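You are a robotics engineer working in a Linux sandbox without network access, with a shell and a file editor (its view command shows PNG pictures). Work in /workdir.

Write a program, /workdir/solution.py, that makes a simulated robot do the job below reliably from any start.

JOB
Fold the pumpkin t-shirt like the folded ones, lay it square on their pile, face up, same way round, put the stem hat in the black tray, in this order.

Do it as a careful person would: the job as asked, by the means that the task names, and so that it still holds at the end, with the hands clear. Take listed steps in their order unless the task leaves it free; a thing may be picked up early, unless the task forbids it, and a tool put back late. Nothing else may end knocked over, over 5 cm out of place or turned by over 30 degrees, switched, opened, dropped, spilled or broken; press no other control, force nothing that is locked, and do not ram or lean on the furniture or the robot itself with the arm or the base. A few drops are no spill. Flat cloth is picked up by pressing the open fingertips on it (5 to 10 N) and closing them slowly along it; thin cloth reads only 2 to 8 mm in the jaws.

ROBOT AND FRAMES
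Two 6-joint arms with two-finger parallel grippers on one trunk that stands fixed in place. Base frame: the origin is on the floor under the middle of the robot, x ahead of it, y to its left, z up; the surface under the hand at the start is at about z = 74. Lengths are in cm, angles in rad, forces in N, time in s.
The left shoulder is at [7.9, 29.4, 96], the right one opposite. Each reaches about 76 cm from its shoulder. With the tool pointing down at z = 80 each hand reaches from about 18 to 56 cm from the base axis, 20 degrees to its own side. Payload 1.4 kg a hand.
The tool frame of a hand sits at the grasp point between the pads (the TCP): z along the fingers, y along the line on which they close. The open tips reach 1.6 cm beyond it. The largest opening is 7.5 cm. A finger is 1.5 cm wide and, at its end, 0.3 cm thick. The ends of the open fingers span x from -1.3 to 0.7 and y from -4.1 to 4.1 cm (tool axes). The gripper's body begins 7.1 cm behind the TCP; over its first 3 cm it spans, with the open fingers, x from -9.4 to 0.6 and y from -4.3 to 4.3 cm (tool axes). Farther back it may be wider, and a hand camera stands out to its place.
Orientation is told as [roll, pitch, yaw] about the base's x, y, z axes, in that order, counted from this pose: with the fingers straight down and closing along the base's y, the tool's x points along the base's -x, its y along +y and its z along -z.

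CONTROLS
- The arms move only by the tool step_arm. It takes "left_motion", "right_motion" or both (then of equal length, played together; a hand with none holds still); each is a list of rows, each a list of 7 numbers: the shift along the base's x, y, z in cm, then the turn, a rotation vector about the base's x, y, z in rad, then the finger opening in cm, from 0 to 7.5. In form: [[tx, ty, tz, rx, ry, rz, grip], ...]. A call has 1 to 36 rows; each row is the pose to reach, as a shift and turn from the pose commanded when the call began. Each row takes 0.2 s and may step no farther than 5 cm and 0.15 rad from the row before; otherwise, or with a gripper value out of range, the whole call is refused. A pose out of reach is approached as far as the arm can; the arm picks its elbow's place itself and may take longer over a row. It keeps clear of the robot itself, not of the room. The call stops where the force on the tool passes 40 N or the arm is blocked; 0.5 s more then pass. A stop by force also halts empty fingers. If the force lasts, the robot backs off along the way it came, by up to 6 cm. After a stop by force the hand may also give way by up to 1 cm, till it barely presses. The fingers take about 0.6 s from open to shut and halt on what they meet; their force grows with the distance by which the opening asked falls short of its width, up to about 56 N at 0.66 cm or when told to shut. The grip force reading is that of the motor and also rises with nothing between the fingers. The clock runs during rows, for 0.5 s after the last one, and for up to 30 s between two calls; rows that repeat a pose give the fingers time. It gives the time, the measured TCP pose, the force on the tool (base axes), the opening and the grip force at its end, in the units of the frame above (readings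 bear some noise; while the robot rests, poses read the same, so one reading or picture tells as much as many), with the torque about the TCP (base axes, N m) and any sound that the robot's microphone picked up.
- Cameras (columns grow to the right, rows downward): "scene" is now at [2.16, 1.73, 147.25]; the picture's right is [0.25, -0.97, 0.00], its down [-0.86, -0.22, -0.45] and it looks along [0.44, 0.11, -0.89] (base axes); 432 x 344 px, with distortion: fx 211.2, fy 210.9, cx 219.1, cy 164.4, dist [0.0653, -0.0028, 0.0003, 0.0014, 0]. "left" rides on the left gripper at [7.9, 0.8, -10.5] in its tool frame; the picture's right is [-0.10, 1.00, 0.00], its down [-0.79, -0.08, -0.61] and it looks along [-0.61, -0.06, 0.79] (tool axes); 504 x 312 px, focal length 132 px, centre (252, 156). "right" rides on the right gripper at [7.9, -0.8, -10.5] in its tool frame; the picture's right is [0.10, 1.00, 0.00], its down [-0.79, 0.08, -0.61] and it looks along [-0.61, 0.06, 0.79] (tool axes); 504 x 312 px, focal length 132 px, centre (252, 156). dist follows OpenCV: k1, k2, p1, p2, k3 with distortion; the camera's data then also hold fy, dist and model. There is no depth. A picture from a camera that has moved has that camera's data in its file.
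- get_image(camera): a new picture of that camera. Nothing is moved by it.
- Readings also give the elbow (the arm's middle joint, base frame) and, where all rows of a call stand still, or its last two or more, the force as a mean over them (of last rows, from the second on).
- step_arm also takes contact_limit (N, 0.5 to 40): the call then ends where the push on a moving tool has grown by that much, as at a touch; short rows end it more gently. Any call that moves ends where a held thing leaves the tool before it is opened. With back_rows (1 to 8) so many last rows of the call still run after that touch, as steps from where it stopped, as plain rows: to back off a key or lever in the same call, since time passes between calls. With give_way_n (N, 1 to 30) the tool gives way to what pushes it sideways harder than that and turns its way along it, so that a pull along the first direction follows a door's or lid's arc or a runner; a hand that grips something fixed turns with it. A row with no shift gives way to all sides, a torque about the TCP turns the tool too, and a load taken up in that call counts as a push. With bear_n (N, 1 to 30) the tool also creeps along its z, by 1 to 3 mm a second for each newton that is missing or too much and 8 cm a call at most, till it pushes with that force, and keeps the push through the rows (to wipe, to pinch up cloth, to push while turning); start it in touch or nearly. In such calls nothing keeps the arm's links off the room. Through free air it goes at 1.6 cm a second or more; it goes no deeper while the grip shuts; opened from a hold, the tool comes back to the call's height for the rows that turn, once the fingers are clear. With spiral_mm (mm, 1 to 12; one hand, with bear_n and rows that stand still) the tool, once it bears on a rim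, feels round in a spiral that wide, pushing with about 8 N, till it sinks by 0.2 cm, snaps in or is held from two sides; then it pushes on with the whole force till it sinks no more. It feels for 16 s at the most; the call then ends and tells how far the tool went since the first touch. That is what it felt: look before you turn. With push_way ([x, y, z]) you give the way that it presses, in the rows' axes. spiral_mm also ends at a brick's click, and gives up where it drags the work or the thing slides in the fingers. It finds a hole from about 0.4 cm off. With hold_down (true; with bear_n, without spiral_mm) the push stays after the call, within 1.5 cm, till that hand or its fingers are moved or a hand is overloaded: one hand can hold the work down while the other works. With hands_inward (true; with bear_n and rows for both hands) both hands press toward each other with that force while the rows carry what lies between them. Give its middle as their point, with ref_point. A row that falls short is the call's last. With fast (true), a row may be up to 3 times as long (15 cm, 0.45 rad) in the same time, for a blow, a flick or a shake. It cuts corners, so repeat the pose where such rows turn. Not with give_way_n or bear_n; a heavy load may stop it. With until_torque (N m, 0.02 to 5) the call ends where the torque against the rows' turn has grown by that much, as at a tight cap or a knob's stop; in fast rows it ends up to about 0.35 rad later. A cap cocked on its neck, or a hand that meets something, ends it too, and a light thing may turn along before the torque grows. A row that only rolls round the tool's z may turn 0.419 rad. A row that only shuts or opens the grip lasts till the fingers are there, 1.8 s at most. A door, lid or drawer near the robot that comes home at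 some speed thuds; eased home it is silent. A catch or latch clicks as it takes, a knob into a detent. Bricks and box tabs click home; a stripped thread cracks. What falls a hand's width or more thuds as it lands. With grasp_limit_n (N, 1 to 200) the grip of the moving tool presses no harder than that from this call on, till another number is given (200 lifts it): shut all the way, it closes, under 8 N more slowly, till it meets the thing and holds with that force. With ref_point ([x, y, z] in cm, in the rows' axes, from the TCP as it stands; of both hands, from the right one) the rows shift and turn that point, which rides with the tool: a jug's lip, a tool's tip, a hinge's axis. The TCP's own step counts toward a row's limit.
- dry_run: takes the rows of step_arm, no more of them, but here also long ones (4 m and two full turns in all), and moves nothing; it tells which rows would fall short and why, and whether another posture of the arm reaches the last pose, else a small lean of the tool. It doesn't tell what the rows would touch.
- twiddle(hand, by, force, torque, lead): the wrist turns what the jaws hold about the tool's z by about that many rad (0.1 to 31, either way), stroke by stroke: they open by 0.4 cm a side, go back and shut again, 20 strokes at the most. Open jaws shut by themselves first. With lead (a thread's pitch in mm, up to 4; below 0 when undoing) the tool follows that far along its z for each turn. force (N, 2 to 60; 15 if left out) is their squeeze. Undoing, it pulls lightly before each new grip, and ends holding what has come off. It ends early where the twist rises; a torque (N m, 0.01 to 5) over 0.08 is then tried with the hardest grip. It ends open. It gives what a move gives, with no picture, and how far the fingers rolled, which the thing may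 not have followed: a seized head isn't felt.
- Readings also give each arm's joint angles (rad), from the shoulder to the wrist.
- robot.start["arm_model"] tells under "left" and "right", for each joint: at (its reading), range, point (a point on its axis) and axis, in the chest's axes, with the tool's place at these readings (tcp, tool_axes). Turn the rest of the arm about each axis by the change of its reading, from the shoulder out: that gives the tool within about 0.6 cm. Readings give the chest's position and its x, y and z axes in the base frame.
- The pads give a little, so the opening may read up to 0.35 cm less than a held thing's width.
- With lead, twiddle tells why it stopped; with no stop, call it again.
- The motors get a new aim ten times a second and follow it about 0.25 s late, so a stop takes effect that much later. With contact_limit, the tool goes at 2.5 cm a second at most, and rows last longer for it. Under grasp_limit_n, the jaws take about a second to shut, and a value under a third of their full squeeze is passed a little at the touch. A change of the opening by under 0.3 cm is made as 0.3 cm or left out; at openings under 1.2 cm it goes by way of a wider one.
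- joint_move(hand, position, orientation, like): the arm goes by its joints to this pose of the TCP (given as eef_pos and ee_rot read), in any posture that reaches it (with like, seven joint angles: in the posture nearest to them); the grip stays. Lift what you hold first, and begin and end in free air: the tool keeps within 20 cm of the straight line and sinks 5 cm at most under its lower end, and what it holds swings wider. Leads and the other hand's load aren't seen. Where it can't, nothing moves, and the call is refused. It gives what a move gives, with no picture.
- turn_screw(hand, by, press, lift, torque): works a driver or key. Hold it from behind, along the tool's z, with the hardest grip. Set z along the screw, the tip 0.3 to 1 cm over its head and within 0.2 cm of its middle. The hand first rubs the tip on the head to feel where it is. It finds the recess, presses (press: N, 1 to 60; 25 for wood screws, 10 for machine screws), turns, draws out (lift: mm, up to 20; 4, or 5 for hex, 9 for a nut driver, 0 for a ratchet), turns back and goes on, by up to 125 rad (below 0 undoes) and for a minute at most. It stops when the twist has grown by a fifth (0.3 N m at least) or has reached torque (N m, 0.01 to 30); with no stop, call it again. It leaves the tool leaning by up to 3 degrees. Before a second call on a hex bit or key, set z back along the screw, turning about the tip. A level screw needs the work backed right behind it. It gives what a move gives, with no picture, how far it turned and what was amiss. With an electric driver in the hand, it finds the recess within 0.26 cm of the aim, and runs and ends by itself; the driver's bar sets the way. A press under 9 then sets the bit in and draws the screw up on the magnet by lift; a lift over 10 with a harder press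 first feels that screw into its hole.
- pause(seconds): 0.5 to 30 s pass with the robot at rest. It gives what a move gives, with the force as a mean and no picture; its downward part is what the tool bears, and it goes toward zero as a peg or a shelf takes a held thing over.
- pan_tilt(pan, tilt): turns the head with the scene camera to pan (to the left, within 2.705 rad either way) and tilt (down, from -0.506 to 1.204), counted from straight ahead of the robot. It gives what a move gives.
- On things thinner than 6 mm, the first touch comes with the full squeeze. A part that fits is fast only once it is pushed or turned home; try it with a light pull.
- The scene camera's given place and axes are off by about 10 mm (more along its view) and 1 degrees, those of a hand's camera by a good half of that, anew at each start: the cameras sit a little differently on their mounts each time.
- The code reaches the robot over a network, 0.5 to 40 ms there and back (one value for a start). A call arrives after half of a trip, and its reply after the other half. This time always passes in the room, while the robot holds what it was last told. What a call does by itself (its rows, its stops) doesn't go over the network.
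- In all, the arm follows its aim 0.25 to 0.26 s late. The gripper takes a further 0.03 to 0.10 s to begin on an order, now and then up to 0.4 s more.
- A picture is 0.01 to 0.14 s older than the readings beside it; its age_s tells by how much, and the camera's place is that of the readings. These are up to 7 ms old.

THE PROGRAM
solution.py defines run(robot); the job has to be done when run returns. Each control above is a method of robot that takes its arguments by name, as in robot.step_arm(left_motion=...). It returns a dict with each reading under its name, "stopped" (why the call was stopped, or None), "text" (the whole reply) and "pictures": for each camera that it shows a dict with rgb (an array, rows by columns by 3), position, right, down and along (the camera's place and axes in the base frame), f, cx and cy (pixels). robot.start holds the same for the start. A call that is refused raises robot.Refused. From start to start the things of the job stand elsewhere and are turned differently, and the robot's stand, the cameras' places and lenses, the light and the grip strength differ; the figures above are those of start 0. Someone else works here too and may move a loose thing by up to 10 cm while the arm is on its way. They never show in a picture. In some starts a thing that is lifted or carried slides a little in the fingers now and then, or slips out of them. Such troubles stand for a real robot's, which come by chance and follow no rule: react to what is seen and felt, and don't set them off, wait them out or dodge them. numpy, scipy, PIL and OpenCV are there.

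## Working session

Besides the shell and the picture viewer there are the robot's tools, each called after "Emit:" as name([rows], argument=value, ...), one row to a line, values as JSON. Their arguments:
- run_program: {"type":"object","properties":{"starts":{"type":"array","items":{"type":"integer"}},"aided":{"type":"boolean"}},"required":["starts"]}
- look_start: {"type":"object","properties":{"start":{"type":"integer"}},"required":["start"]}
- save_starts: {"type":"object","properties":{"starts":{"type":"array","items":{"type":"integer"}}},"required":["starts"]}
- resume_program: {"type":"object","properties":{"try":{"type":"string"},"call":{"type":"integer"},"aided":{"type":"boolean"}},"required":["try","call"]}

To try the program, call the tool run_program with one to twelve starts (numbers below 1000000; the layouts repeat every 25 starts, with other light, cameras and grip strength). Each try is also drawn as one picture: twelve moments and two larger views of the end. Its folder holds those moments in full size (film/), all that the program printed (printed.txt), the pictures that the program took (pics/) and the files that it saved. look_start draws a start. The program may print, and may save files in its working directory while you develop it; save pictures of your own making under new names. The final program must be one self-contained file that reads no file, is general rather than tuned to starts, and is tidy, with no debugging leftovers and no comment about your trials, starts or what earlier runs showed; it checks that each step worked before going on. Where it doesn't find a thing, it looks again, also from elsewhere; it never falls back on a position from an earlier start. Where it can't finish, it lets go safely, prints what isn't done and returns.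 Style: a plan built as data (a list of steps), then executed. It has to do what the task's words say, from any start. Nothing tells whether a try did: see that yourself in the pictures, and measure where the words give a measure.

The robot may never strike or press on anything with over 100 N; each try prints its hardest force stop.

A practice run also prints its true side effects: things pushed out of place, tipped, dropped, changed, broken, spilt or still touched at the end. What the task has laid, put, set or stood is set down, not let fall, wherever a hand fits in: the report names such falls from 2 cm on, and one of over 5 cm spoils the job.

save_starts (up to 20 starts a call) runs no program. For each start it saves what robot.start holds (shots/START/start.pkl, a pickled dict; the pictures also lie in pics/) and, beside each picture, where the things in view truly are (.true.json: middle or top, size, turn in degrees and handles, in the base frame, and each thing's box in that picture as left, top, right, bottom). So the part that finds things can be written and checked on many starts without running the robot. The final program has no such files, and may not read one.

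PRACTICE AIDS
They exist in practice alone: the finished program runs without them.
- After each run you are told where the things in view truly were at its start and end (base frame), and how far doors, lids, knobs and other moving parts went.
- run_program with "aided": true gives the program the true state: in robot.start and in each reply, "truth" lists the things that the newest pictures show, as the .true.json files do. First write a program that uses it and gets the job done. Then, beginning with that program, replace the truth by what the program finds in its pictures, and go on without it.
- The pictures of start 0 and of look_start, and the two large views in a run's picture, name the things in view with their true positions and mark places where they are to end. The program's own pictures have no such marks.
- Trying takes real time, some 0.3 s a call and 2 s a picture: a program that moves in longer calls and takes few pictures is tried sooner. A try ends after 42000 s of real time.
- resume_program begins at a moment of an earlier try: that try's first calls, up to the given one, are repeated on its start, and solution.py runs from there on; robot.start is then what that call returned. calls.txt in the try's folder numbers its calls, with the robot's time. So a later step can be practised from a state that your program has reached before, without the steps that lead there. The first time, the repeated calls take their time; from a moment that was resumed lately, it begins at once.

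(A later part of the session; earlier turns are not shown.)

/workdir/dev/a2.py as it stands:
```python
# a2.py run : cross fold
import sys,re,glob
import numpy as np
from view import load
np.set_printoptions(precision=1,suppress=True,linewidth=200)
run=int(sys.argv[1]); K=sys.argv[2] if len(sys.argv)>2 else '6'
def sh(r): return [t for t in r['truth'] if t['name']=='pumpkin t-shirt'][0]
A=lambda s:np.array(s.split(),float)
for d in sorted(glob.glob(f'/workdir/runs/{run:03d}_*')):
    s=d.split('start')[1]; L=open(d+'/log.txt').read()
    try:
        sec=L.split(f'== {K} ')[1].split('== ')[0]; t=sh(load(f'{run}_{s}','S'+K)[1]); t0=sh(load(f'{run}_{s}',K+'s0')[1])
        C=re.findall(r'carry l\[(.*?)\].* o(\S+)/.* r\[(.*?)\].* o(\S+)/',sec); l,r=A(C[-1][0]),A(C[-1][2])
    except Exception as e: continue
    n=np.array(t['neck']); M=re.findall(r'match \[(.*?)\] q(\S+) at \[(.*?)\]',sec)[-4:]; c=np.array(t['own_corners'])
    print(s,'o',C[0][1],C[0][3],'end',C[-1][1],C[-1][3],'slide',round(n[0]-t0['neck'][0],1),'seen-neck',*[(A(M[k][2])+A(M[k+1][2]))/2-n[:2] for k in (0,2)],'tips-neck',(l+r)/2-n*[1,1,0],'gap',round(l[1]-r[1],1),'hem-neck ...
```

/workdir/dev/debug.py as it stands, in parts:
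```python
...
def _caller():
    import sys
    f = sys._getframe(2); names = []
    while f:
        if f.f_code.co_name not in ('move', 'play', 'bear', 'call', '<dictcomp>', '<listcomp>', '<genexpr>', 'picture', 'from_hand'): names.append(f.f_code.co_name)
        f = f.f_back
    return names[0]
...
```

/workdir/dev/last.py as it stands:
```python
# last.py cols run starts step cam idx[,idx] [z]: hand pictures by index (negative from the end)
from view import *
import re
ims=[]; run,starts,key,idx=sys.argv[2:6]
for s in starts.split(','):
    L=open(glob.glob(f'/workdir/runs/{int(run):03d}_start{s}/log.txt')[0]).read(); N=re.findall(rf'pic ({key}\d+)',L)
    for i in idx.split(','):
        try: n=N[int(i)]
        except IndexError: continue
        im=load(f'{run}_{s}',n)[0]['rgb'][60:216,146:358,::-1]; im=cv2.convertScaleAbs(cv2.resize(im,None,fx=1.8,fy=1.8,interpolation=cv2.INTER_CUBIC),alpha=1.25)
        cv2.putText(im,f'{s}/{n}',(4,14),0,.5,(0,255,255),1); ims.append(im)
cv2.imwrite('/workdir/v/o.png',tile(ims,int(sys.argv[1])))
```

Emit:
run_program(starts=[75,76,77,78,79,80,81,82,83,84,85,86], aided=true)

```text
start 75: the program ran to its end; ended at 268 s after 216 calls; force stops 1, the hardest at 44 N; side effects: none; picture: runs/021_start75/film.png
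truly, at the start (base frame, cm): pumpkin t-shirt middle [39.7, 18.5, 74.2], its own corners (two of the hem, then the upper outer ends) [[19.2, 3.4, 74.2], [19.2, 33.6, 74.3], [49.8, 41.5, 74.3], [49.8, -4.5, 74.3]], the middle of its top edge [57.7, 18.5, 74.2], 100% lying open; stem hat middle [62.2, -5.8, 76.3], turned 137.0 degrees; tray top [47.7, -21.5, 74.4], turned -90.0 degrees; folded pumpkin t-shirt middle [28.5, -16.6, 77.0], turned -89.0 degrees; folded pumpkin t-shirt middle [29.2, -17.2, 75.0], turned -91.0 degrees; black tray middle [47.7, -21.5, 74.9], turned -90.0 degrees; blue plug middle [40.2, 49.6, 74.7], turned 90.0 degrees; red plug middle [48.2, 49.3, 74.7], turned 90.0 degrees
truly, at the end (base frame, cm): pumpkin t-shirt middle [48.2, 16.0, 75.2], its own corners (two of the hem, then the upper outer ends) [[38.1, 23.0, 75.1], [45.1, 6.8, 76.1], [42.9, 20.8, 74.6], [47.4, 10.4, 75.4]], the middle of its top edge [38.7, 12.8, 74.2], 28% lying open; stem hat middle [62.2, -5.8, 76.3], turned 137.0 degrees; tray top [47.7, -21.5, 74.4], turned -90.0 degrees; blue plug middle [40.2, 49.6, 74.7], turned 90.0 degrees; yellow plug middle [44.2, 56.6, 74.7], turned 90.0 degrees; red plug middle [48.2, 49.3, 74.7], turned 90.0 degrees; black plug middle [36.2, 70.3, 74.7], turned 90.0 degrees; folded pumpkin t-shirt middle [28.5, -16.6, 77.0], turned -89.0 degrees; folded pumpkin t-shirt middle [29.2, -17.2, 75.0], turned -91.0 degrees; black tray middle [47.7, -21.5, 74.9], turned -90.0 degrees; red tie bar middle [55.7, -63.8, 75.2], turned 0.0 degrees
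Trouble in 'lay the shirt on the pile': stopped in row 11 (left hand): the force on the tool passed its limit at 44 N (the readings are from after the stop); the commanded pose is now the measured one
Trouble in 'lay the shirt on the pile': the fingers do not get hold of the cloth
Not done: lay the shirt on the pile; put the hat in the tray

start 76: the program ran to its end; ended at 208 s after 168 calls; force stops 1, the hardest at 40 N; side effects: none; picture: runs/021_start76/film.png
truly, at the start (base frame, cm): pumpkin t-shirt middle [41.1, 25.0, 74.2], its own corners (two of the hem, then the upper outer ends) [[20.3, 10.3, 74.2], [20.8, 40.4, 74.3], [51.5, 47.9, 74.3], [50.8, 1.8, 74.3]], the middle of its top edge [59.1, 24.7, 74.2], 100% lying open; stem hat middle [57.7, 2.3, 76.3], turned -64.0 degrees; tray top [47.7, -16.5, 74.4], turned -90.0 degrees; folded pumpkin t-shirt middle [28.0, -11.1, 77.0], turned -90.0 degrees; folded pumpkin t-shirt middle [28.6, -11.7, 75.0], turned -93.0 degrees; black tray middle [47.7, -16.5, 74.9], turned -90.0 degrees; blue plug middle [40.2, 54.6, 74.7], turned 90.0 degrees; red plug middle [48.2, 54.3, 74.7], turned 90.0 degrees
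truly, at the end (base frame, cm): pumpkin t-shirt middle [44.0, 21.5, 75.2], its own corners (two of the hem, then the upper outer ends) [[35.6, 24.7, 74.5], [35.8, 17.9, 76.0], [41.6, 27.2, 74.5], [41.5, 17.8, 75.7]], the middle of its top edge [34.8, 22.6, 74.2], 26% lying open; stem hat middle [57.7, 2.3, 76.3], turned -64.0 degrees; tray top [47.7, -16.5, 74.4], turned -90.0 degrees; blue plug middle [40.2, 54.6, 74.7], turned 90.0 degrees; yellow plug middle [44.2, 61.6, 74.7], turned 90.0 degrees; red plug middle [48.2, 54.3, 74.7], turned 90.0 degrees; black plug middle [36.2, 75.3, 74.7], turned 90.0 degrees; folded pumpkin t-shirt middle [28.0, -11.1, 77.0], turned -90.0 degrees; folded pumpkin t-shirt middle [28.6, -11.7, 75.0], turned -93.0 degrees; red tie bar middle [55.7, -58.8, 75.2], turned 0.0 degrees; blue eye lever middle [56.5, -63.5, 75.3], turned 0.0 degrees; black tray middle [47.7, -16.5, 74.9], turned -90.0 degrees
Trouble in 'lay the shirt on the pile': stopped in row 6 (left hand): the force on the tool passed its limit at 40 N (the readings are from after the stop); the commanded pose is now the measured one
Trouble in 'lay the shirt on the pile': the fingers do not get hold of the cloth
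Not done: lay the shirt on the pile; put the hat in the tray

start 77: the program ran to its end; ended at 276 s after 235 calls; force stops 0; side effects: none; picture: runs/021_start77/film.png
truly, at the start (base frame, cm): pumpkin t-shirt middle [38.0, 15.1, 74.2], its own corners (two of the hem, then the upper outer ends) [[18.2, -0.8, 74.2], [16.8, 29.3, 74.3], [47.1, 38.6, 74.3], [49.1, -7.4, 74.3]], the middle of its top edge [56.0, 15.9, 74.2], 100% lying open; stem hat middle [56.0, -11.6, 76.3], turned -92.0 degrees; tray top [47.7, -26.5, 74.4], turned -90.0 degrees; folded pumpkin t-shirt middle [28.5, -21.6, 77.0], turned -89.0 degrees; folded pumpkin t-shirt middle [29.2, -22.2, 75.0], turned -91.0 degrees; black tray middle [47.7, -26.5, 74.9], turned -90.0 degrees; blue plug middle [40.2, 44.6, 74.7], turned 90.0 degrees; red plug middle [48.2, 44.3, 74.7], turned 90.0 degrees
truly, at the end (base frame, cm): pumpkin t-shirt middle [48.4, 13.5, 75.3], its own corners (two of the hem, then the upper outer ends) [[42.3, 22.5, 74.2], [47.2, 5.2, 76.1], [41.9, 18.5, 74.9], [46.2, 8.6, 75.5]], the middle of its top edge [38.8, 10.3, 74.2], 28% lying open; stem hat middle [56.0, -11.6, 76.3], turned -92.0 degrees; tray top [47.7, -26.5, 74.4], turned -90.0 degrees; blue plug middle [40.2, 44.6, 74.7], turned 90.0 degrees; folded pumpkin t-shirt middle [28.5, -21.6, 77.0], turned -89.0 degrees; folded pumpkin t-shirt middle [29.2, -22.2, 75.0], turned -91.0 degrees; black plug middle [36.2, 65.3, 74.7], turned 90.0 degrees; yellow plug middle [44.2, 51.6, 74.7], turned 90.0 degrees; red plug middle [48.2, 44.3, 74.7], turned 90.0 degrees; black tray middle [47.7, -26.5, 74.9], turned -90.0 degrees
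Trouble in 'lay the shirt on the pile': the fingers do not get hold of the cloth
Trouble in 'lay the shirt on the pile': the fingers do not get hold of the cloth
Not done: lay the shirt on the pile; put the hat in the tray

start 78: the program ran to its end; ended at 183 s after 175 calls; force stops 0; side effects: none; picture: runs/021_start78/film.png
truly, at the start (base frame, cm): pumpkin t-shirt middle [43.6, 9.3, 74.2], its own corners (two of the hem, then the upper outer ends) [[23.3, -6.0, 74.2], [22.9, 24.1, 74.3], [53.4, 32.4, 74.3], [54.0, -13.6, 74.3]], the middle of its top edge [61.6, 9.5, 74.2], 100% lying open; stem hat middle [60.7, -19.6, 76.3], turned -112.0 degrees; tray top [52.7, -31.5, 74.4], turned -90.0 degrees; folded pumpkin t-shirt middle [33.3, -25.8, 77.0], turned -90.0 degrees; folded pumpkin t-shirt middle [33.9, -26.4, 75.0], turned -92.0 degrees; black tray middle [52.7, -31.5, 74.9], turned -90.0 degrees; blue plug middle [45.2, 39.6, 74.7], turned 90.0 degrees; red plug middle [53.2, 39.3, 74.7], turned 90.0 degrees; yellow plug middle [49.2, 46.6, 74.7], turned 90.0 degrees
truly, at the end (base frame, cm): pumpkin t-shirt middle [45.1, 10.6, 74.9], its own corners (two of the hem, then the upper outer ends) [[27.1, 7.6, 75.0], [25.2, 12.9, 74.5], [56.3, 5.4, 74.7], [58.2, 13.8, 76.4]], the middle of its top edge [61.8, 9.8, 74.2], 44% lying open; stem hat middle [60.7, -19.6, 76.3], turned -112.0 degrees; tray top [52.7, -31.5, 74.4], turned -90.0 degrees; folded pumpkin t-shirt middle [33.3, -25.8, 77.0], turned -90.0 degrees; folded pumpkin t-shirt middle [33.9, -26.4, 75.0], turned -92.0 degrees; black plug middle [41.2, 60.3, 74.7], turned 90.0 degrees; blue plug middle [45.2, 39.6, 74.7], turned 90.0 degrees; yellow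 plug middle [49.2, 46.6, 74.7], turned 90.0 degrees; red plug middle [53.2, 39.3, 74.7], turned 90.0 degrees; black tray middle [52.7, -31.5, 74.9], turned -90.0 degrees
Trouble in 'fold the hem up to the collar': the fingers do not get hold of the cloth
Trouble in 'fold the hem up to the collar': the fingers do not get hold of the cloth
Not done: fold the hem up to the collar; turn the folded shirt round; measure the pile; lay the shirt on the pile; put the hat in the tray

start 79: the program ran to its end; ended at 243 s after 188 calls; force stops 1, the hardest at 40 N; side effects: none; picture: runs/021_start79/film.png
truly, at the start (base frame, cm): pumpkin t-shirt middle [40.0, 9.7, 74.2], its own corners (two of the hem, then the upper outer ends) [[19.6, -5.5, 74.2], [19.4, 24.6, 74.2], [49.9, 32.8, 74.3], [50.2, -13.2, 74.3]], the middle of its top edge [58.0, 9.8, 74.2], 100% lying open; stem hat middle [55.1, -15.7, 76.3], turned -140.0 degrees; tray top [47.7, -31.5, 74.4], turned -90.0 degrees; folded pumpkin t-shirt middle [28.1, -23.9, 77.0], turned -92.0 degrees; folded pumpkin t-shirt middle [28.7, -24.6, 75.0], turned -94.0 degrees; black tray middle [47.7, -31.5, 74.9], turned -90.0 degrees; blue plug middle [40.2, 39.6, 74.7], turned 90.0 degrees; red plug middle [48.2, 39.3, 74.7], turned 90.0 degrees
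truly, at the end (base frame, cm): pumpkin t-shirt middle [47.3, 5.0, 75.2], its own corners (two of the hem, then the upper outer ends) [[39.7, 14.5, 74.2], [39.3, -0.3, 75.8], [46.1, 10.2, 74.8], [45.5, 1.9, 75.7]], the middle of its top edge [37.8, 6.1, 74.2], 29% lying open; stem hat middle [55.1, -15.7, 76.3], turned -140.0 degrees; tray top [47.7, -31.5, 74.4], turned -90.0 degrees; black plug middle [36.2, 60.3, 74.7], turned 90.0 degrees; folded pumpkin t-shirt middle [28.1, -23.9, 77.0], turned -92.0 degrees; blue plug middle [40.2, 39.6, 74.7], turned 90.0 degrees; folded pumpkin t-shirt middle [28.7, -24.6, 75.0], turned -94.0 degrees; yellow plug middle [44.2, 46.6, 74.7], turned 90.0 degrees; black lead middle [35.5, 74.6, 74.6]; red plug middle [48.2, 39.3, 74.7], turned 90.0 degrees; black tray middle [47.7, -31.5, 74.9], turned -90.0 degrees
Trouble in 'lay the shirt on the pile': the fingers do not get hold of the cloth
Trouble in 'lay the shirt on the pile': stopped in row 10 (left hand): the force on the tool passed its limit at 40 N (the readings are from after the stop); the commanded pose is now the measured one
Not done: lay the shirt on the pile; put the hat in the tray

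start 80: the program ran to its end; ended at 203 s after 161 calls; force stops 0; side effects: none; picture: runs/021_start80/film.png
truly, at the start (base frame, cm): pumpkin t-shirt middle [38.0, 20.1, 74.2], its own corners (two of the hem, then the upper outer ends) [[18.2, 4.1, 74.2], [16.8, 34.2, 74.2], [46.9, 43.6, 74.3], [49.2, -2.4, 74.3]], the middle of its top edge [56.0, 21.0, 74.2], 100% lying open; stem hat middle [52.9, -11.2, 76.3], turned -96.0 degrees; tray top [47.7, -21.5, 74.4], turned -90.0 degrees; folded pumpkin t-shirt middle [27.6, -14.7, 77.0], turned -89.0 degrees; folded pumpkin t-shirt middle [28.3, -15.4, 75.0], turned -92.0 degrees; black tray middle [47.7, -21.5, 74.9], turned -90.0 degrees; blue plug middle [40.2, 49.6, 74.7], turned 90.0 degrees; red plug middle [48.2, 49.3, 74.7], turned 90.0 degrees; yellow plug middle [44.2, 56.6, 74.7], turned 90.0 degrees
truly, at the end (base frame, cm): pumpkin t-shirt middle [27.8, -10.0, 78.7], its own corners (two of the hem, then the upper outer ends) [[35.0, -9.7, 81.7], [35.5, -20.3, 78.8], [32.2, -4.9, 78.2], [27.1, -3.7, 78.0]], the middle of its top edge [25.5, 1.2, 74.2], 34% lying open; stem hat middle [52.9, -11.2, 76.3], turned -96.0 degrees; tray top [47.7, -21.5, 74.4], turned -90.0 degrees; blue plug middle [40.2, 49.6, 74.7], turned 90.0 degrees; yellow plug middle [44.2, 56.6, 74.7], turned 90.0 degrees; red plug middle [48.2, 49.3, 74.7], turned 90.0 degrees; black plug middle [36.2, 70.3, 74.7], turned 90.0 degrees; folded pumpkin t-shirt middle [27.6, -14.7, 77.0], turned -89.0 degrees; folded pumpkin t-shirt middle [28.3, -15.4, 75.0], turned -92.0 degrees; black tray middle [47.7, -21.5, 74.9], turned -90.0 degrees; black lead middle [35.5, 84.6, 74.6]
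Trouble in 'lay the shirt on the pile': stopped in row 1 (left hand): the arm was blocked (hand on the other arm); the commanded pose is now the measured one
Not done: lay the shirt on the pile; put the hat in the tray

start 81: the program ran to its end; ended at 257 s after 205 calls; force stops 1, the hardest at 41 N; side effects: none; picture: runs/021_start81/film.png
truly, at the start (base frame, cm): pumpkin t-shirt middle [42.7, 19.8, 74.2], its own corners (two of the hem, then the upper outer ends) [[21.7, 5.3, 74.2], [22.6, 35.4, 74.3], [53.5, 42.5, 74.3], [52.1, -3.5, 74.3]], the middle of its top edge [60.7, 19.3, 74.2], 100% lying open; stem hat middle [58.6, -9.2, 76.3], turned -106.0 degrees; tray top [52.7, -21.5, 74.4], turned -90.0 degrees; folded pumpkin t-shirt middle [33.1, -16.1, 77.0], turned -88.0 degrees; folded pumpkin t-shirt middle [33.8, -16.7, 75.0], turned -90.0 degrees; black tray middle [52.7, -21.5, 74.9], turned -90.0 degrees
truly, at the end (base frame, cm): pumpkin t-shirt middle [33.5, -16.4, 79.3], its own corners (two of the hem, then the upper outer ends) [[42.8, -11.0, 78.6], [44.2, -18.5, 79.0], [34.4, -13.2, 80.1], [34.1, -20.3, 78.8]], the middle of its top edge [41.4, -15.7, 79.0], 27% lying open; stem hat middle [52.3, -21.7, 76.7], turned -137.0 degrees; tray top [52.7, -21.5, 74.4], turned -90.0 degrees; blue plug middle [45.2, 49.6, 74.7], turned 90.0 degrees; yellow plug middle [49.2, 56.6, 74.7], turned 90.0 degrees; folded pumpkin t-shirt middle [33.1, -16.1, 77.0], turned -88.0 degrees; black plug middle [41.2, 70.3, 74.7], turned 90.0 degrees; folded pumpkin t-shirt middle [33.8, -16.7, 75.0], turned -90.0 degrees; red plug middle [53.2, 49.3, 74.7], turned 90.0 degrees; black tray middle [52.7, -21.5, 74.9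], turned -90.0 degrees
Trouble in 'lay the shirt on the pile': stopped in row 8 (left hand): the force on the tool passed its limit at 41 N (the readings are from after the stop); the commanded pose is now the measured one

start 82: the program ran to its end; ended at 232 s after 186 calls; force stops 1, the hardest at 40 N; side effects: none; picture: runs/021_start82/film.png
truly, at the start (base frame, cm): pumpkin t-shirt middle [39.7, 23.5, 74.2], its own corners (two of the hem, then the upper outer ends) [[19.2, 8.4, 74.2], [19.2, 38.6, 74.3], [49.8, 46.5, 74.3], [49.8, 0.5, 74.3]], the middle of its top edge [57.7, 23.5, 74.2], 100% lying open; stem hat middle [52.7, -5.8, 76.3], turned -72.0 degrees; tray top [47.7, -16.5, 74.4], turned -90.0 degrees; red tie bar middle [55.7, -58.8, 75.2], turned 0.0 degrees; blue eye lever middle [56.5, -63.5, 75.3], turned 0.0 degrees; folded pumpkin t-shirt middle [28.2, -11.6, 77.0], turned -87.0 degrees; blue eye lever middle [56.5, -68.5, 75.3], turned 0.0 degrees; folded pumpkin t-shirt middle [28.9, -12.2, 75.0], turned -89.0 degrees; eyeball middle [65.7, -60.8, 75.7], turned -125.0 degrees; black tray middle [47.7, -16.5, 74.9], turned -90.0 degrees; eyeball middle [65.7, -68.0, 75.7], turned -65.0 degrees
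truly, at the end (base frame, cm): pumpkin t-shirt middle [26.1, -8.5, 79.3], its own corners (two of the hem, then the upper outer ends) [[19.5, -17.4, 79.1], [37.9, -17.6, 80.4], [27.2, -2.9, 79.9], [27.4, -11.5, 80.3]], the middle of its top edge [27.5, 0.2, 78.0], 26% lying open; stem hat middle [52.7, -5.8, 76.3], turned -72.0 degrees; tray top [47.7, -16.5, 74.4], turned -90.0 degrees; blue plug middle [40.2, 54.6, 74.7], turned 90.0 degrees; yellow plug middle [44.2, 61.6, 74.7], turned 90.0 degrees; red plug middle [48.2, 54.3, 74.7], turned 90.0 degrees; folded pumpkin t-shirt middle [28.2, -11.6, 77.0], turned -87.0 degrees; black plug middle [36.2, 75.3, 74.7], turned 90.0 degrees; folded pumpkin t-shirt middle [28.9, -12.2, 75.0], turned -89.0 degrees; black tray middle [47.7, -16.5, 74.9], turned -90.0 degrees; red tie bar middle [55.7, -58.8, 75.2], turned 0.0 degrees
Trouble in 'lay the shirt on the pile': stopped in row 8 (right hand): the force on the tool passed its limit at 40 N (the readings are from after the stop) (hand on the other arm); the commanded pose is now the measured one
Not done: lay the shirt on the pile; put the hat in the tray

start 83: the program ran to its end; ended at 99 s after 77 calls; force stops 2, the hardest at 40 N; side effects: none; picture: runs/021_start83/film.png
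truly, at the start (base frame, cm): pumpkin t-shirt middle [44.3, 14.6, 74.2], its own corners (two of the hem, then the upper outer ends) [[24.4, -1.3, 74.2], [23.2, 28.8, 74.3], [53.5, 38.0, 74.3], [55.3, -8.0, 74.3]], the middle of its top edge [62.3, 15.3, 74.2], 100% lying open; stem hat middle [60.3, -15.6, 76.3], turned 111.0 degrees; tray top [52.7, -26.5, 74.4], turned -90.0 degrees; folded pumpkin t-shirt middle [33.4, -19.4, 77.0], turned -85.0 degrees; red tie bar middle [60.7, -68.8, 75.2], turned 0.0 degrees; folded pumpkin t-shirt middle [34.1, -19.8, 75.0], turned -87.0 degrees; blue plug middle [45.2, 44.6, 74.7], turned 90.0 degrees; blue eye lever middle [61.5, -73.5, 75.3], turned 0.0 degrees; black tray middle [52.7, -26.5, 74.9], turned -90.0 degrees; blue eye lever middle [61.5, -78.5, 75.3], turned 0.0 degrees; red plug middle [53.2, 44.3, 74.7], turned 90.0 degrees
truly, at the end (base frame, cm): pumpkin t-shirt middle [45.2, 14.3, 74.8], its own corners (two of the hem, then the upper outer ends) [[25.9, 13.7, 75.6], [25.8, 18.0, 74.6], [56.1, 8.5, 75.0], [55.3, 19.6, 76.3]], the middle of its top edge [62.9, 14.9, 74.2], 47% lying open; stem hat middle [60.3, -15.6, 76.3], turned 111.0 degrees; tray top [52.7, -26.5, 74.4], turned -90.0 degrees; blue plug middle [45.2, 44.6, 74.7], turned 90.0 degrees; black plug middle [41.2, 65.3, 74.7], turned 90.0 degrees; folded pumpkin t-shirt middle [33.4, -19.4, 77.0], turned -85.0 degrees; yellow plug middle [49.2, 51.6, 74.7], turned 90.0 degrees; folded pumpkin t-shirt middle [34.1, -19.8, 75.0], turned -87.0 degrees; red plug middle [53.2, 44.3, 74.7], turned 90.0 degrees; black tray middle [52.7, -26.5, 74.9], turned -90.0 degrees
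Trouble in 'fold the hem up to the collar': stopped in row 7 (left hand): the force on the tool passed its limit at 40 N (the readings are from after the stop); the commanded pose is now the measured one
Trouble in 'fold the hem up to the collar': stopped in row 7 (left hand): the force on the tool passed its limit at 40 N (the readings are from after the stop); the commanded pose is now the measured one
Not done: fold the hem up to the collar; turn the folded shirt round; measure the pile; lay the shirt on the pile; put the hat in the tray

start 84: the program ran to its end; ended at 228 s after 186 calls; force stops 1, the hardest at 40 N; side effects: none; picture: runs/021_start84/film.png
truly, at the start (base frame, cm): pumpkin t-shirt middle [37.7, 25.2, 74.2], its own corners (two of the hem, then the upper outer ends) [[17.7, 9.5, 74.2], [16.7, 39.6, 74.2], [47.0, 48.6, 74.3], [48.5, 2.5, 74.3]], the middle of its top edge [55.7, 25.8, 74.2], 100% lying open; stem hat middle [55.5, 1.6, 76.3], turned 169.0 degrees; tray top [47.7, -16.5, 74.4], turned -90.0 degrees; folded pumpkin t-shirt middle [28.2, -9.8, 77.0], turned -89.0 degrees; folded pumpkin t-shirt middle [28.8, -10.5, 75.0], turned -92.0 degrees; black tray middle [47.7, -16.5, 74.9], turned -90.0 degrees
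truly, at the end (base frame, cm): pumpkin t-shirt middle [28.1, -12.9, 79.8], its own corners (two of the hem, then the upper outer ends) [[34.6, -7.3, 80.3], [38.8, -11.7, 78.6], [23.9, -15.3, 82.0], [27.9, -13.7, 79.9]], the middle of its top edge [29.2, -19.9, 81.3], 30% lying open; stem hat middle [55.5, 1.6, 76.3], turned 169.0 degrees; tray top [47.7, -16.5, 74.4], turned -90.0 degrees; blue plug middle [40.2, 54.6, 74.7], turned 90.0 degrees; yellow plug middle [44.2, 61.6, 74.7], turned 90.0 degrees; red plug middle [48.2, 54.3, 74.7], turned 90.0 degrees; black plug middle [36.2, 75.3, 74.7], turned 90.0 degrees; folded pumpkin t-shirt middle [28.2, -9.8, 77.0], turned -89.0 degrees; folded pumpkin t-shirt middle [28.8, -10.5, 75.0], turned -92.0 degrees; red tie bar middle [55.7, -58.8, 75.2], turned 0.0 degrees; black tray middle [47.7, -16.5, 74.9], turned -90.0 degrees
Trouble in 'lay the shirt on the pile': stopped in row 11 (right hand): the force on the tool passed its limit at 40 N (the readings are from after the stop) (hand on the other arm); the commanded pose is now the measured one
Not done: lay the shirt on the pile; put the hat in the tray

start 85: the program ran to its end; ended at 210 s after 169 calls; force stops 1, the hardest at 40 N; side effects: none; picture: runs/021_start85/film.png
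truly, at the start (base frame, cm): pumpkin t-shirt middle [47.3, 14.7, 74.2], its own corners (two of the hem, then the upper outer ends) [[26.2, 0.4, 74.2], [27.4, 30.5, 74.2], [58.2, 37.3, 74.3], [56.5, -8.7, 74.3]], the middle of its top edge [65.3, 14.0, 74.2], 100% lying open; stem hat middle [56.9, -14.4, 76.3], turned -6.0 degrees; tray top [52.7, -26.5, 74.4], turned -90.0 degrees; folded pumpkin t-shirt middle [32.7, -19.5, 77.0], turned -89.0 degrees; folded pumpkin t-shirt middle [33.4, -20.2, 75.0], turned -92.0 degrees; red tie bar middle [60.7, -68.8, 75.2], turned 0.0 degrees; black tray middle [52.7, -26.5, 74.9], turned -90.0 degrees; blue eye lever middle [61.5, -73.5, 75.3], turned 0.0 degrees; blue plug middle [45.2, 44.6, 74.7], turned 90.0 degrees; blue eye lever middle [61.5, -78.5, 75.3], turned 0.0 degrees
truly, at the end (base frame, cm): pumpkin t-shirt middle [32.9, -19.7, 79.7], its own corners (two of the hem, then the upper outer ends) [[43.8, -19.5, 78.9], [43.2, -23.5, 79.1], [33.9, -14.4, 80.0], [33.2, -17.7, 79.1]], the middle of its top edge [40.6, -19.6, 79.3], 24% lying open; stem hat middle [52.8, -26.7, 76.7], turned -17.0 degrees; tray top [52.7, -26.5, 74.4], turned -90.0 degrees; blue plug middle [45.2, 44.6, 74.7], turned 90.0 degrees; black plug middle [41.2, 65.3, 74.7], turned 90.0 degrees; folded pumpkin t-shirt middle [32.7, -19.5, 77.0], turned -89.0 degrees; yellow plug middle [49.2, 51.6, 74.7], turned 90.0 degrees; folded pumpkin t-shirt middle [33.4, -20.2, 75.0], turned -92.0 degrees; red plug middle [53.2, 44.3, 74.7], turned 90.0 degrees; black lead middle [40.5, 79.6, 74.6]; black tray middle [52.7, -26.5, 74.9], turned -90.0 degrees
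Trouble in 'lay the shirt on the pile': stopped in row 5 (left hand): the force on the tool passed its limit at 40 N (the readings are from after the stop); the commanded pose is now the measured one

start 86: the program ran to its end; ended at 196 s after 180 calls; force stops 0; side effects: none; picture: runs/021_start86/film.png
truly, at the start (base frame, cm): pumpkin t-shirt middle [40.7, 10.6, 74.2], its own corners (two of the hem, then the upper outer ends) [[20.2, -4.5, 74.2], [20.1, 25.6, 74.2], [50.7, 33.7, 74.3], [50.9, -12.4, 74.3]], the middle of its top edge [58.7, 10.7, 74.2], 100% lying open; stem hat middle [63.7, -19.2, 76.3], turned 158.0 degrees; tray top [52.7, -31.5, 74.4], turned -90.0 degrees; folded pumpkin t-shirt middle [32.9, -23.2, 77.0], turned -85.0 degrees; folded pumpkin t-shirt middle [33.6, -23.7, 75.0], turned -88.0 degrees; black tray middle [52.7, -31.5, 74.9], turned -90.0 degrees; blue plug middle [45.2, 39.6, 74.7], turned 90.0 degrees
truly, at the end (base frame, cm): pumpkin t-shirt middle [43.3, 10.8, 74.8], its own corners (two of the hem, then the upper outer ends) [[25.5, 8.3, 74.7], [24.1, 15.9, 74.7], [53.6, 3.4, 75.1], [55.4, 14.9, 76.5]], the middle of its top edge [60.4, 11.2, 74.2], 44% lying open; stem hat middle [63.7, -19.2, 76.3], turned 158.0 degrees; tray top [52.7, -31.5, 74.4], turned -90.0 degrees; folded pumpkin t-shirt middle [32.9, -23.2, 77.0], turned -85.0 degrees; black plug middle [41.2, 60.3, 74.7], turned 90.0 degrees; folded pumpkin t-shirt middle [33.6, -23.7, 75.0], turned -88.0 degrees; blue plug middle [45.2, 39.6, 74.7], turned 90.0 degrees; yellow plug middle [49.2, 46.6, 74.7], turned 90.0 degrees; red plug middle [53.2, 39.3, 74.7], turned 90.0 degrees; black lead middle [40.5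, 74.6, 74.6]; black tray middle [52.7, -31.5, 74.9], turned -90.0 degrees
Trouble in 'fold the right side in': the cloth slipped out of the fingers
Trouble in 'fold the hem up to the collar': the fingers do not get hold of the cloth
Trouble in 'fold the hem up to the collar': the fingers do not get hold of the cloth
Not done: fold the hem up to the collar; turn the folded shirt round; measure the pile; lay the shirt on the pile; put the hat in the tray
```

```bash
cd /workdir/dev; K=5 python3 sv.py 12 21/S3,S6,S7,S9/75-86; python3 a1.py 21; python3 a2.py 21
```

```text
Traceback (most recent call last):
  File "/workdir/dev/a1.py", line 20, in <module>
    a=np.array(P[-2][1].split(),float); b=np.array(W[-1].split(),float); S=S0
               ~^^^^
IndexError: list index out of range
```

View /workdir/v/o.png

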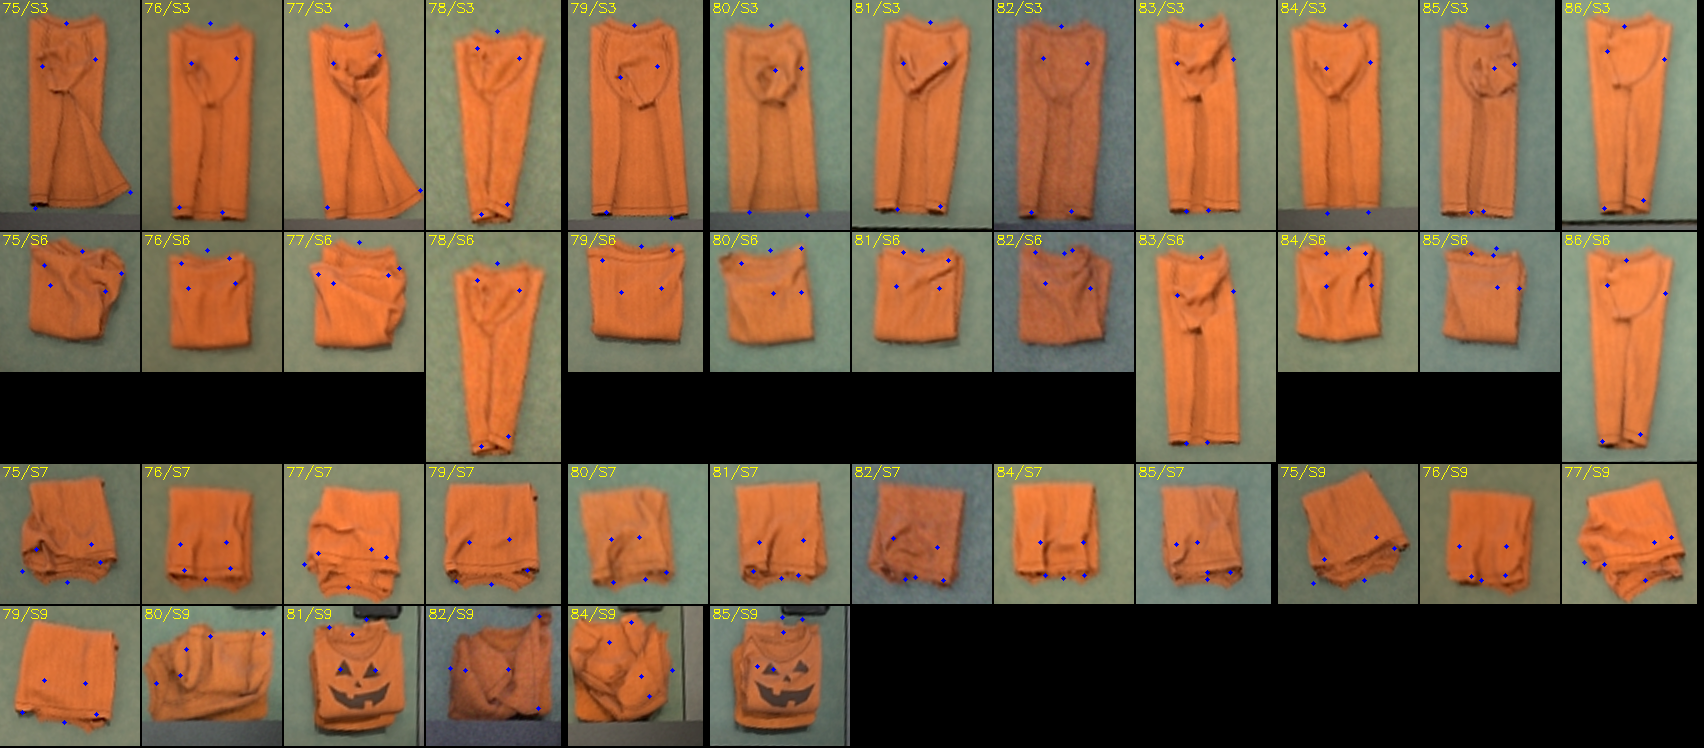

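```bash
cd /workdir/dev; sed -i "s/'move', 'play', 'bear', 'call',/'move', 'play', 'bear', 'call', 'settle', 'nudge',/" debug.py; sed -i "s/a=np.array(P\[-2\]\[1\]/a=np.array(P[-1][1]/" a1.py; python3 a1.py 21; python3 a2.py 21; for s in 76 79 80 81 84; do echo "#### $s"; sed -n '/== 9 /,/== 10/p' ../runs/021_start$s/log.txt | grep "press\|pinch_up\|nudge\|STOP\|take_edge\|!!" | cut -c1-165 | head -12; done
```

```text
75 w[20.6 15.1 16.1] hem v[-11.4   7.8] tipL[31.1 -5.6] tipR[30.2  5.1] top77.4 |l o0.2 in0.5 d[ 1.4 24.7  3.7] n1 |l o0.23 in-0.1 d[ 1.4 21.4  2.3] n1
76 w[16.  17.  17.8] hem v[-3.   5.6] tipL[31.7 -5.4] tipR[30.6  3.7] top76.9 |l o0.22 in0.6 d[ 2.5 23.5  4.1] n1 |l o0.22 in-0.0 d[ 1.2 22.1  3.1] n1
77 w[20.4 15.5 15.7] hem v[-10.1   8.8] tipL[31.6 -5.7] tipR[31.2  3.5] top79.0 |l o0.24 in1.2 d[ 1.7 23.9  3.9] n1 |l o0.2 in1.3 d[ 1.8 19.7  3.1] n3
78 w[ 9.9 14.7 18.7] hem v[0.9 6.3] tipL[32.6 -3.9] tipR[35.3  4.2] top77.8 |l o0.25 in0.7 d[ 2.7 23.1  3.9] n1 |r o0.15 in2.7 d[ 4.6 25.3  2.7] n2
79 w[19.5 18.6 18.3] hem v[-6.  7.] tipL[30.1 -4.3] tipR[28.3  3.2] top76.8 |l o0.26 in1.8 d[ 1.4 20.4  3.7] n1 |r o0.26 in1.5 d[-0.9 18.6  3.9] n1
80 w[18.  17.6 16.8] hem v[-5.2  6.2] tipL[29.5 -5.6] tipR[29.4 -0.4] top77.9 |l o0.27 in1.6 d[ 1.3 21.9  3.7] n1 |l o0.15 in0.6 d[ 1.  20.5  3.5] n1
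81 w[15.6 16.9 17.8] hem v[-5.6  2.9] tipL[30.6 -3.8] tipR[29.7  4.5] top77.4 |l o0.24 in1.2 d[ 2.1 20.5  4.1] n2 |l o0.19 in0.1 d[ 2.6 23.3  2.7] n3
82 w[15.8 17.1 18.3] hem v[-3.2  4.8] tipL[31.3 -5.5] tipR[31.8  3.3] top76.7 |l o0.26 in0.2 d[ 2.1 23.7  3.9] n1 |l o0.25 in0.2 d[ 1.8 22.   3.4] n1
83 w[14.8 15.4 15.1] hem v[1.7 6.1] tipL[31.2 -5.8] tipR[31.3  5.3] top78.5 |l o0.23 in1.0 d[ 1.1 23.4  3.9] n1 |l o0.26 in1.4 d[ 0.7 20.6  3.2] n2
84 w[16.  17.1 18.3] hem v[-3.   5.2] tipL[30.9 -4.6] tipR[30.   4.3] top77.3 |l o0.31 in1.6 d[ 0.8 21.3  3.6] n1 |l o0.2 in1.7 d[ 1.1 21.3  3.7] n1
85 w[15.1 15.6 15.9] hem v[-1.1  1. ] tipL[31.1 -5.9] tipR[30.2 -1.8] top80.1 |l o0.22 in1.1 d[ 1.  22.7  3.9] n1 |l o0.17 in1.8 d[ 0.3 20.   3.3] n2
86 w[11.4 14.6 17.2] hem v[-0.5  7.4] tipL[31.1 -7.3] tipR[33.8  3.8] top76.9 |l o0.28 in1.3 d[ 1.8 25.2  3.9] n1 |r o0.14 in2.4 d[ 3.1 22.5  3.7] n2
#### 76
116 [144] press l[33.7 29.9 74.8][19 -27 -101] F[-2 2 8] o3.58/0 r[34.3 16.7 74.7][-19 -28 97] F[-1 -2 6] o3.58/0 
119 [146] pinch_up l[33.4 29.9 74.8][26 -27 -103] F[0 0 1] o1.44/0 r[34.9 17.4 74.5][-29 -28 102] F[0 -1 2] o1.28/0 STOP stopped in row 6 (left hand): the force on t
132 [164] press l[33.8 30. 74.8][19 -27 -101] F[-3 1 11] o3.58/0 r[34.4 16.4 74.7][-18 -28 96] F[-2 -2 3] o3.65/0 
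135 [168] pinch_up l[36.2 30. 74.8][36 -24 -109] F[-2 0 5] o0.19/46 r[36.6 17.8 74.4][-37 -28 105] F[-2 -2 5] o0.29/52 
136 [168] nudge l[35.3 29.6 76. ][33 -25 -108] F[0 -1 -1] o0.19/45 r[36.6 16.2 74.7][-34 -25 103] F[0 2 0] o0.29/52 
137 [170] pinch_up l[35.3 29.7 76. ][33 -25 -108] F[0 0 -1] o5.5/0 r[37.1 16.3 75.8][-35 -26 103] F[0 1 1] o5.5/0 
142 [174] press l[35.5 29.7 74.9][17 -28 -100] F[-1 2 6] o4.42/0 r[35.6 16.9 76.3][-16 -28 95] F[-1 0 1] o4.42/0 
145 [175] nudge r[35.4 15.4 77.9][-16 -28 95] F[0 0 1] o4.42/0 
146 [177] press r[35.5 15.4 76. ][-16 -28 95] F[0 0 0] o4.42/0 
148 [181] pinch_up l[38.1 29.7 74.9][35 -25 -109] F[-2 0 4] o0.29/38 r[38.5 16.8 74.4][-37 -28 105] F[-2 -2 6] o0.42/6 
149 [182] nudge l[37.4 29.3 76.2][33 -25 -108] F[0 1 -2] o0.29/38 r[38.2 15.5 74.9][-34 -25 104] F[1 1 0] o0.22/54 
150 [184] pinch_up l[37.6 29.4 76.3][33 -25 -108] F[-1 0 0] o5.47/0 r[38.6 15.6 75.8][-35 -26 104] F[2 0 2] o5.44/0 
#### 79
126 [165] press l[32.8 12.9 74.3][19 -28 -99] F[-1 1 4] o3.64/0 r[33.3 -2.4 74.1][-19 -28 99] F[0 0 0] o3.57/0 
129 [168] pinch_up l[35.3 12.3 73.7][37 -26 -107] F[-2 0 5] o0.0/11 r[35.9 -1.4 72.9][-37 -27 107] F[0 -1 5] o0.0/41 
130 [169] nudge l[34.4 13.2 74.5][33 -25 -105] F[-1 0 -1] o0.0/10 r[35.3 -2.5 73.7][-34 -25 105] F[0 0 -1] o0.0/40 
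131 [171] pinch_up l[35. 13.1 75. ][34 -24 -106] F[0 1 0] o5.54/0 r[36.1 -2.4 74.5][-36 -25 106] F[1 0 0] o5.54/0 
136 [175] press l[34.6 12.6 74.7][16 -28 -98] F[-1 0 0] o4.44/0 r[34.8 -2.2 74.9][-17 -28 98] F[0 0 1] o4.44/0 
139 [178] pinch_up l[37.8 11.8 73.9][38 -25 -108] F[-2 2 5] o0.29/36 r[38.3 -0.8 73.4][-39 -27 108] F[-2 -1 5] o0.3/34 
140 [179] nudge l[36.8 12.7 74.5][33 -25 -105] F[0 -2 -1] o0.29/36 r[37.7 -2. 74.1][-35 -25 106] F[0 1 -1] o0.29/33 
141 [181] pinch_up l[37.3 12.7 75. ][35 -24 -106] F[-1 -1 0] o5.49/0 r[38.1 -2. 74.4][-36 -25 106] F[0 2 0] o5.44/0 
146 [185] press l[36.5 12.6 74.9][15 -28 -97] F[0 0 1] o5.19/0 r[37. -2. 75.1][-15 -28 97] F[0 0 2] o5.14/0 
149 [189] pinch_up l[40.3 11.6 73.7][38 -26 -108] F[-2 0 7] o0.27/47 r[40.7 -0.8 73.2][-38 -27 108] F[-2 -1 5] o0.68/35 
150 [190] nudge l[39.2 12.5 74.4][34 -25 -106] F[0 -1 -1] o0.27/47 r[40. -1.8 73.8][-34 -25 106] F[0 0 -1] o0.65/34 
151 [192] pinch_up l[40. 12.5 75. ][35 -25 -106] F[-1 0 1] o5.5/0 
#### 80
116 [147] press l[34.2 25.1 74.9][20 -28 -93] F[-4 2 9] o3.56/0 r[35.6 12.8 75. ][-20 -28 105] F[-1 -1 4] o3.63/0 
119 [150] pinch_up l[37.1 25.1 74.9][38 -25 -102] F[-2 1 6] o0.43/49 r[38.1 14.3 74.8][-38 -28 114] F[-1 -2 5] o0.43/53 
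120 [151] nudge l[35.8 25.2 75.8][34 -25 -100] F[0 0 0] o0.42/49 r[37.5 13. 75.2][-34 -25 112] F[1 1 0] o0.43/53 
  > take_edge [13.87  0.34]
133 [167] nudge l[33. -0.3 88.7][-9 -28 -85] F[1 -2 1] o2.52/0 r[33.9 -29.9 88.9][9 -29 86] F[1 0 0] o2.51/0 
  !! right hand out of reach, approached as far as the arm can: row 2 (row 2: the arm would meet the other arm; short by 0.6 cm and 0.017 rad)
143 [183] press l[36.8 18.2 75.6][18 -27 -92] F[0 0 0] o3.61/0 r[46.8 20.3 76.1][-25 -32 108] F[0 -2 2] o3.6/0 
146 [184] nudge l[36.4 17.9 78.6][17 -27 -92] F[-1 1 -1] o3.61/0 r[47. 20.7 77.7][-25 -32 108] F[0 -1 0] o3.6/0 
  !! left hand out of reach, approached as far as the arm can: row 2 (row 2: the arm would meet the other arm; short by 2.4 cm and 0.0 rad)
  !! right hand out of reach, approached as far as the arm can: row 2 (row 2: the arm would meet the other arm; short by 1.8 cm and 0.052 rad)
147 [186] press l[37.3 17.6 76.9][19 -28 -93] F[0 0 1] o3.63/0 r[47.4 21.4 77.1][-27 -33 109] F[2 2 0] o3.6/0 
150 [187] nudge l[36.8 17.7 77.1][18 -27 -93] F[1 0 0] o3.63/0 r[46.7 20.8 77.4][-24 -31 107] F[0 -1 -1] o3.6/0 
#### 81
136 [171] press l[33.7 24.9 75. ][16 -29 -92] F[-2 2 11] o4.32/0 r[33.2 13.6 75.7][-16 -28 103] F[-1 -2 6] o4.32/0 
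139 [172] nudge l[33. 25. 76.8][16 -29 -92] F[-1 1 0] o4.32/0 
140 [174] press l[33.1 25. 75. ][16 -29 -92] F[-3 3 9] o4.32/0 
142 [176] nudge l[32.9 25. 76.9][16 -29 -92] F[0 0 1] o4.32/0 
143 [178] press l[32.9 25. 75. ][16 -29 -92] F[-2 2 10] o4.32/0 
145 [180] pinch_up l[32.6 24.9 75.2][25 -29 -96] F[0 1 2] o1.25/2 r[33.9 14.2 75.7][-28 -26 108] F[0 2 0] o1.32/1 STOP stopped in row 8 (left hand): the force on the
158 [199] press l[32.3 25.1 75. ][16 -28 -93] F[-2 2 10] o4.34/0 r[33.7 13.9 75.7][-16 -29 103] F[-2 -4 5] o4.34/0 
161 [200] nudge l[32. 25. 77.][16 -28 -93] F[0 0 1] o4.34/0 
162 [202] press l[32. 25. 75.][16 -28 -93] F[-3 3 11] o4.34/1 
164 [203] nudge l[32. 25. 77.][17 -28 -93] F[0 1 1] o4.34/0 
165 [206] press l[31.9 25. 75. ][16 -28 -93] F[-3 2 10] o4.34/0 
167 [209] pinch_up l[34.2 25. 75.6][34 -25 -101] F[-2 0 3] o0.46/6 r[36.6 15.6 75.7][-36 -27 112] F[-2 -1 4] o0.48/40 
#### 84
124 [153] press l[33.6 28.4 74.5][19 -28 -99] F[-2 2 10] o3.6/0 r[33.2 16.9 75.1][-19 -29 99] F[-1 -2 6] o3.58/0 
127 [156] pinch_up l[36.3 28.4 73.9][36 -24 -107] F[-2 -1 6] o0.16/50 r[35.4 18.3 75. ][-37 -28 107] F[-2 -1 5] o0.45/10 
128 [157] nudge l[35.3 28.2 75. ][33 -25 -106] F[0 1 -1] o0.16/50 r[35.3 17.1 75.7][-35 -25 106] F[1 2 -1] o0.38/6 
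129 [159] pinch_up l[35.5 28.2 75.2][34 -25 -106] F[-3 2 4] o5.45/0 r[35.9 17. 76.2][-36 -25 106] F[1 1 0] o5.44/0 
134 [163] press l[35.5 28.5 74.6][16 -28 -98] F[0 0 1] o4.37/0 r[35.6 17.5 76.3][-17 -29 98] F[0 0 1] o4.36/0 
137 [164] nudge r[35.2 15.5 77.6][-16 -28 98] F[0 1 0] o4.36/0 
138 [166] press r[35.4 15.8 76.2][-17 -29 98] F[0 0 1] o4.36/0 
140 [169] pinch_up l[38.5 28.7 73.8][36 -24 -107] F[-2 -1 4] o0.18/50 r[38.4 17.2 74.9][-38 -28 107] F[-2 -2 5] o0.41/50 
141 [170] nudge l[37.5 28.6 74.8][33 -25 -105] F[0 0 -2] o0.18/49 r[38.1 16.1 75.3][-35 -26 106] F[0 1 0] o0.41/50 
142 [172] pinch_up l[38. 28.6 75.3][34 -25 -106] F[-2 1 3] o5.49/0 
146 [176] press l[37.8 28.4 74.8][15 -29 -98] F[0 0 1] o5.18/0 
148 [180] pinch_up l[41.4 28.4 73.9][37 -24 -107] F[-2 0 6] o0.41/10 
```

```bash
cd /workdir/runs; ls -l --time-style=full-iso 021_start*/film.png 021_start75/state0.pkl 021_start86/state0.pkl | awk '{print $7,$9}'; cd ../dev; for s in 75 77 78 79 86; do echo "## $s"; sed -n '/== 3 /,/== 4/p' ../runs/021_start$s/log.txt | grep -v "park\|rise\|come" | cut -c1-150 | head -24 | awk 'NR==3||NR==4||NR==5||NR==6||/swing/'; done; python3 last.py 5 21 75,77 3l 0,-3,-2,-1;  cp ../v/o.png ../v/a.png; python3 last.py 4 21 78,79,86 3r 0,-3,-2,-1
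```

```text
00:00:00.000000000 021_start75/film.png
04:14:25.644852951 021_start75/state0.pkl
00:00:00.000000000 021_start76/film.png
00:00:00.000000000 021_start77/film.png
00:00:00.000000000 021_start78/film.png
00:00:00.000000000 021_start79/film.png
00:00:00.000000000 021_start80/film.png
00:00:00.000000000 021_start81/film.png
00:00:00.000000000 021_start82/film.png
00:00:00.000000000 021_start83/film.png
00:00:00.000000000 021_start84/film.png
00:00:00.000000000 021_start85/film.png
00:00:00.000000000 021_start86/film.png
04:14:27.979831573 021_start86/state0.pkl
## 75
33 [43] settle l[52.4 17.3 77.5][-1 -3 -1] F[0 -1 0] o1.51/0 
34 pic 3l0 [[19.9, 4.0, 74.2], [20.6, 24.6, 74.7], [50.9, 13.7, 75.2], [50.4, -3.3, 74.2]] [57.9, 19.9, 74.2] 76.7
  > match [0.1 0.1] q0.98 at [57.86 17.44]
  > match [0. 0.] q1.00 at [57.86 17.44]
45 [56] swing l[50.2 18. 77.3][0 0 -1] F[3 0 -1] o0.23/56 
## 77
33 [41] settle l[49.8 13.9 77.8][-1 0 3] F[0 -1 1] o1.51/0 
34 pic 3l0 [[18.8, -0.3, 74.2], [19.3, 19.5, 74.9], [50.1, 10.3, 75.2], [49.5, -6.3, 74.2]] [56.0, 17.2, 74.2] 76.6
  > match [0.5 0.8] q0.99 at [55.68 15.04]
  > match [0. 0.] q1.00 at [55.68 15.04]
## 78
33 [43] settle r[57.1 10.3 79. ][26 -31 -5] F[2 2 0] o1.4/0 
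34 pic 3r0 [[24.0, -5.5, 74.2], [24.7, 13.4, 74.5], [56.0, 6.3, 75.4], [54.5, -12.4, 74.2]] [61.7, 10.9, 74.2] 76.4
  > match [1.1 4.7] q0.95 at [63.18 14.89]
  > match [1.1 0.3] q0.97 at [64.28 15.19]
48 [60] swing r[57.2 15.7 77.5][33 -36 -8] F[0 -1 0] o0.15/58 
## 79
33 [43] settle r[50.7 11.4 77.1][21 -22 -2] F[-1 0 1] o1.41/0 
34 pic 3r0 [[20.0, -5.2, 74.2], [20.3, 15.4, 74.6], [49.9, 6.0, 76.0], [50.6, -12.5, 74.2]] [58.0, 10.7, 74.2] 76.3
  > match [-1.6 -4.1] q1.00 at [54.7   7.54]
  > match [ 0.1 -0.2] q1.00 at [54.8   7.34]
45 [57] swing r[47.9 7.6 78.1][21 -22 -2] F[0 -1 0] o0.26/51 
## 86
33 [44] settle r[53.1 7.7 77.4][19 -21 -3] F[-4 -3 1] o1.54/0 
34 pic 3r0 [[21.0, -3.9, 74.2], [22.3, 15.6, 74.8], [52.1, 4.1, 75.6], [51.5, -11.1, 74.2]] [58.8, 12.2, 74.2] 76.6
  > match [-0.1  5. ] q0.97 at [58.48 12.78]
  > match [1.7 0.7] q0.99 at [60.18 13.48]
48 [61] swing r[52.7 13.8 78.1][25 -27 -6] F[-3 -2 0] o0.08/53 
```

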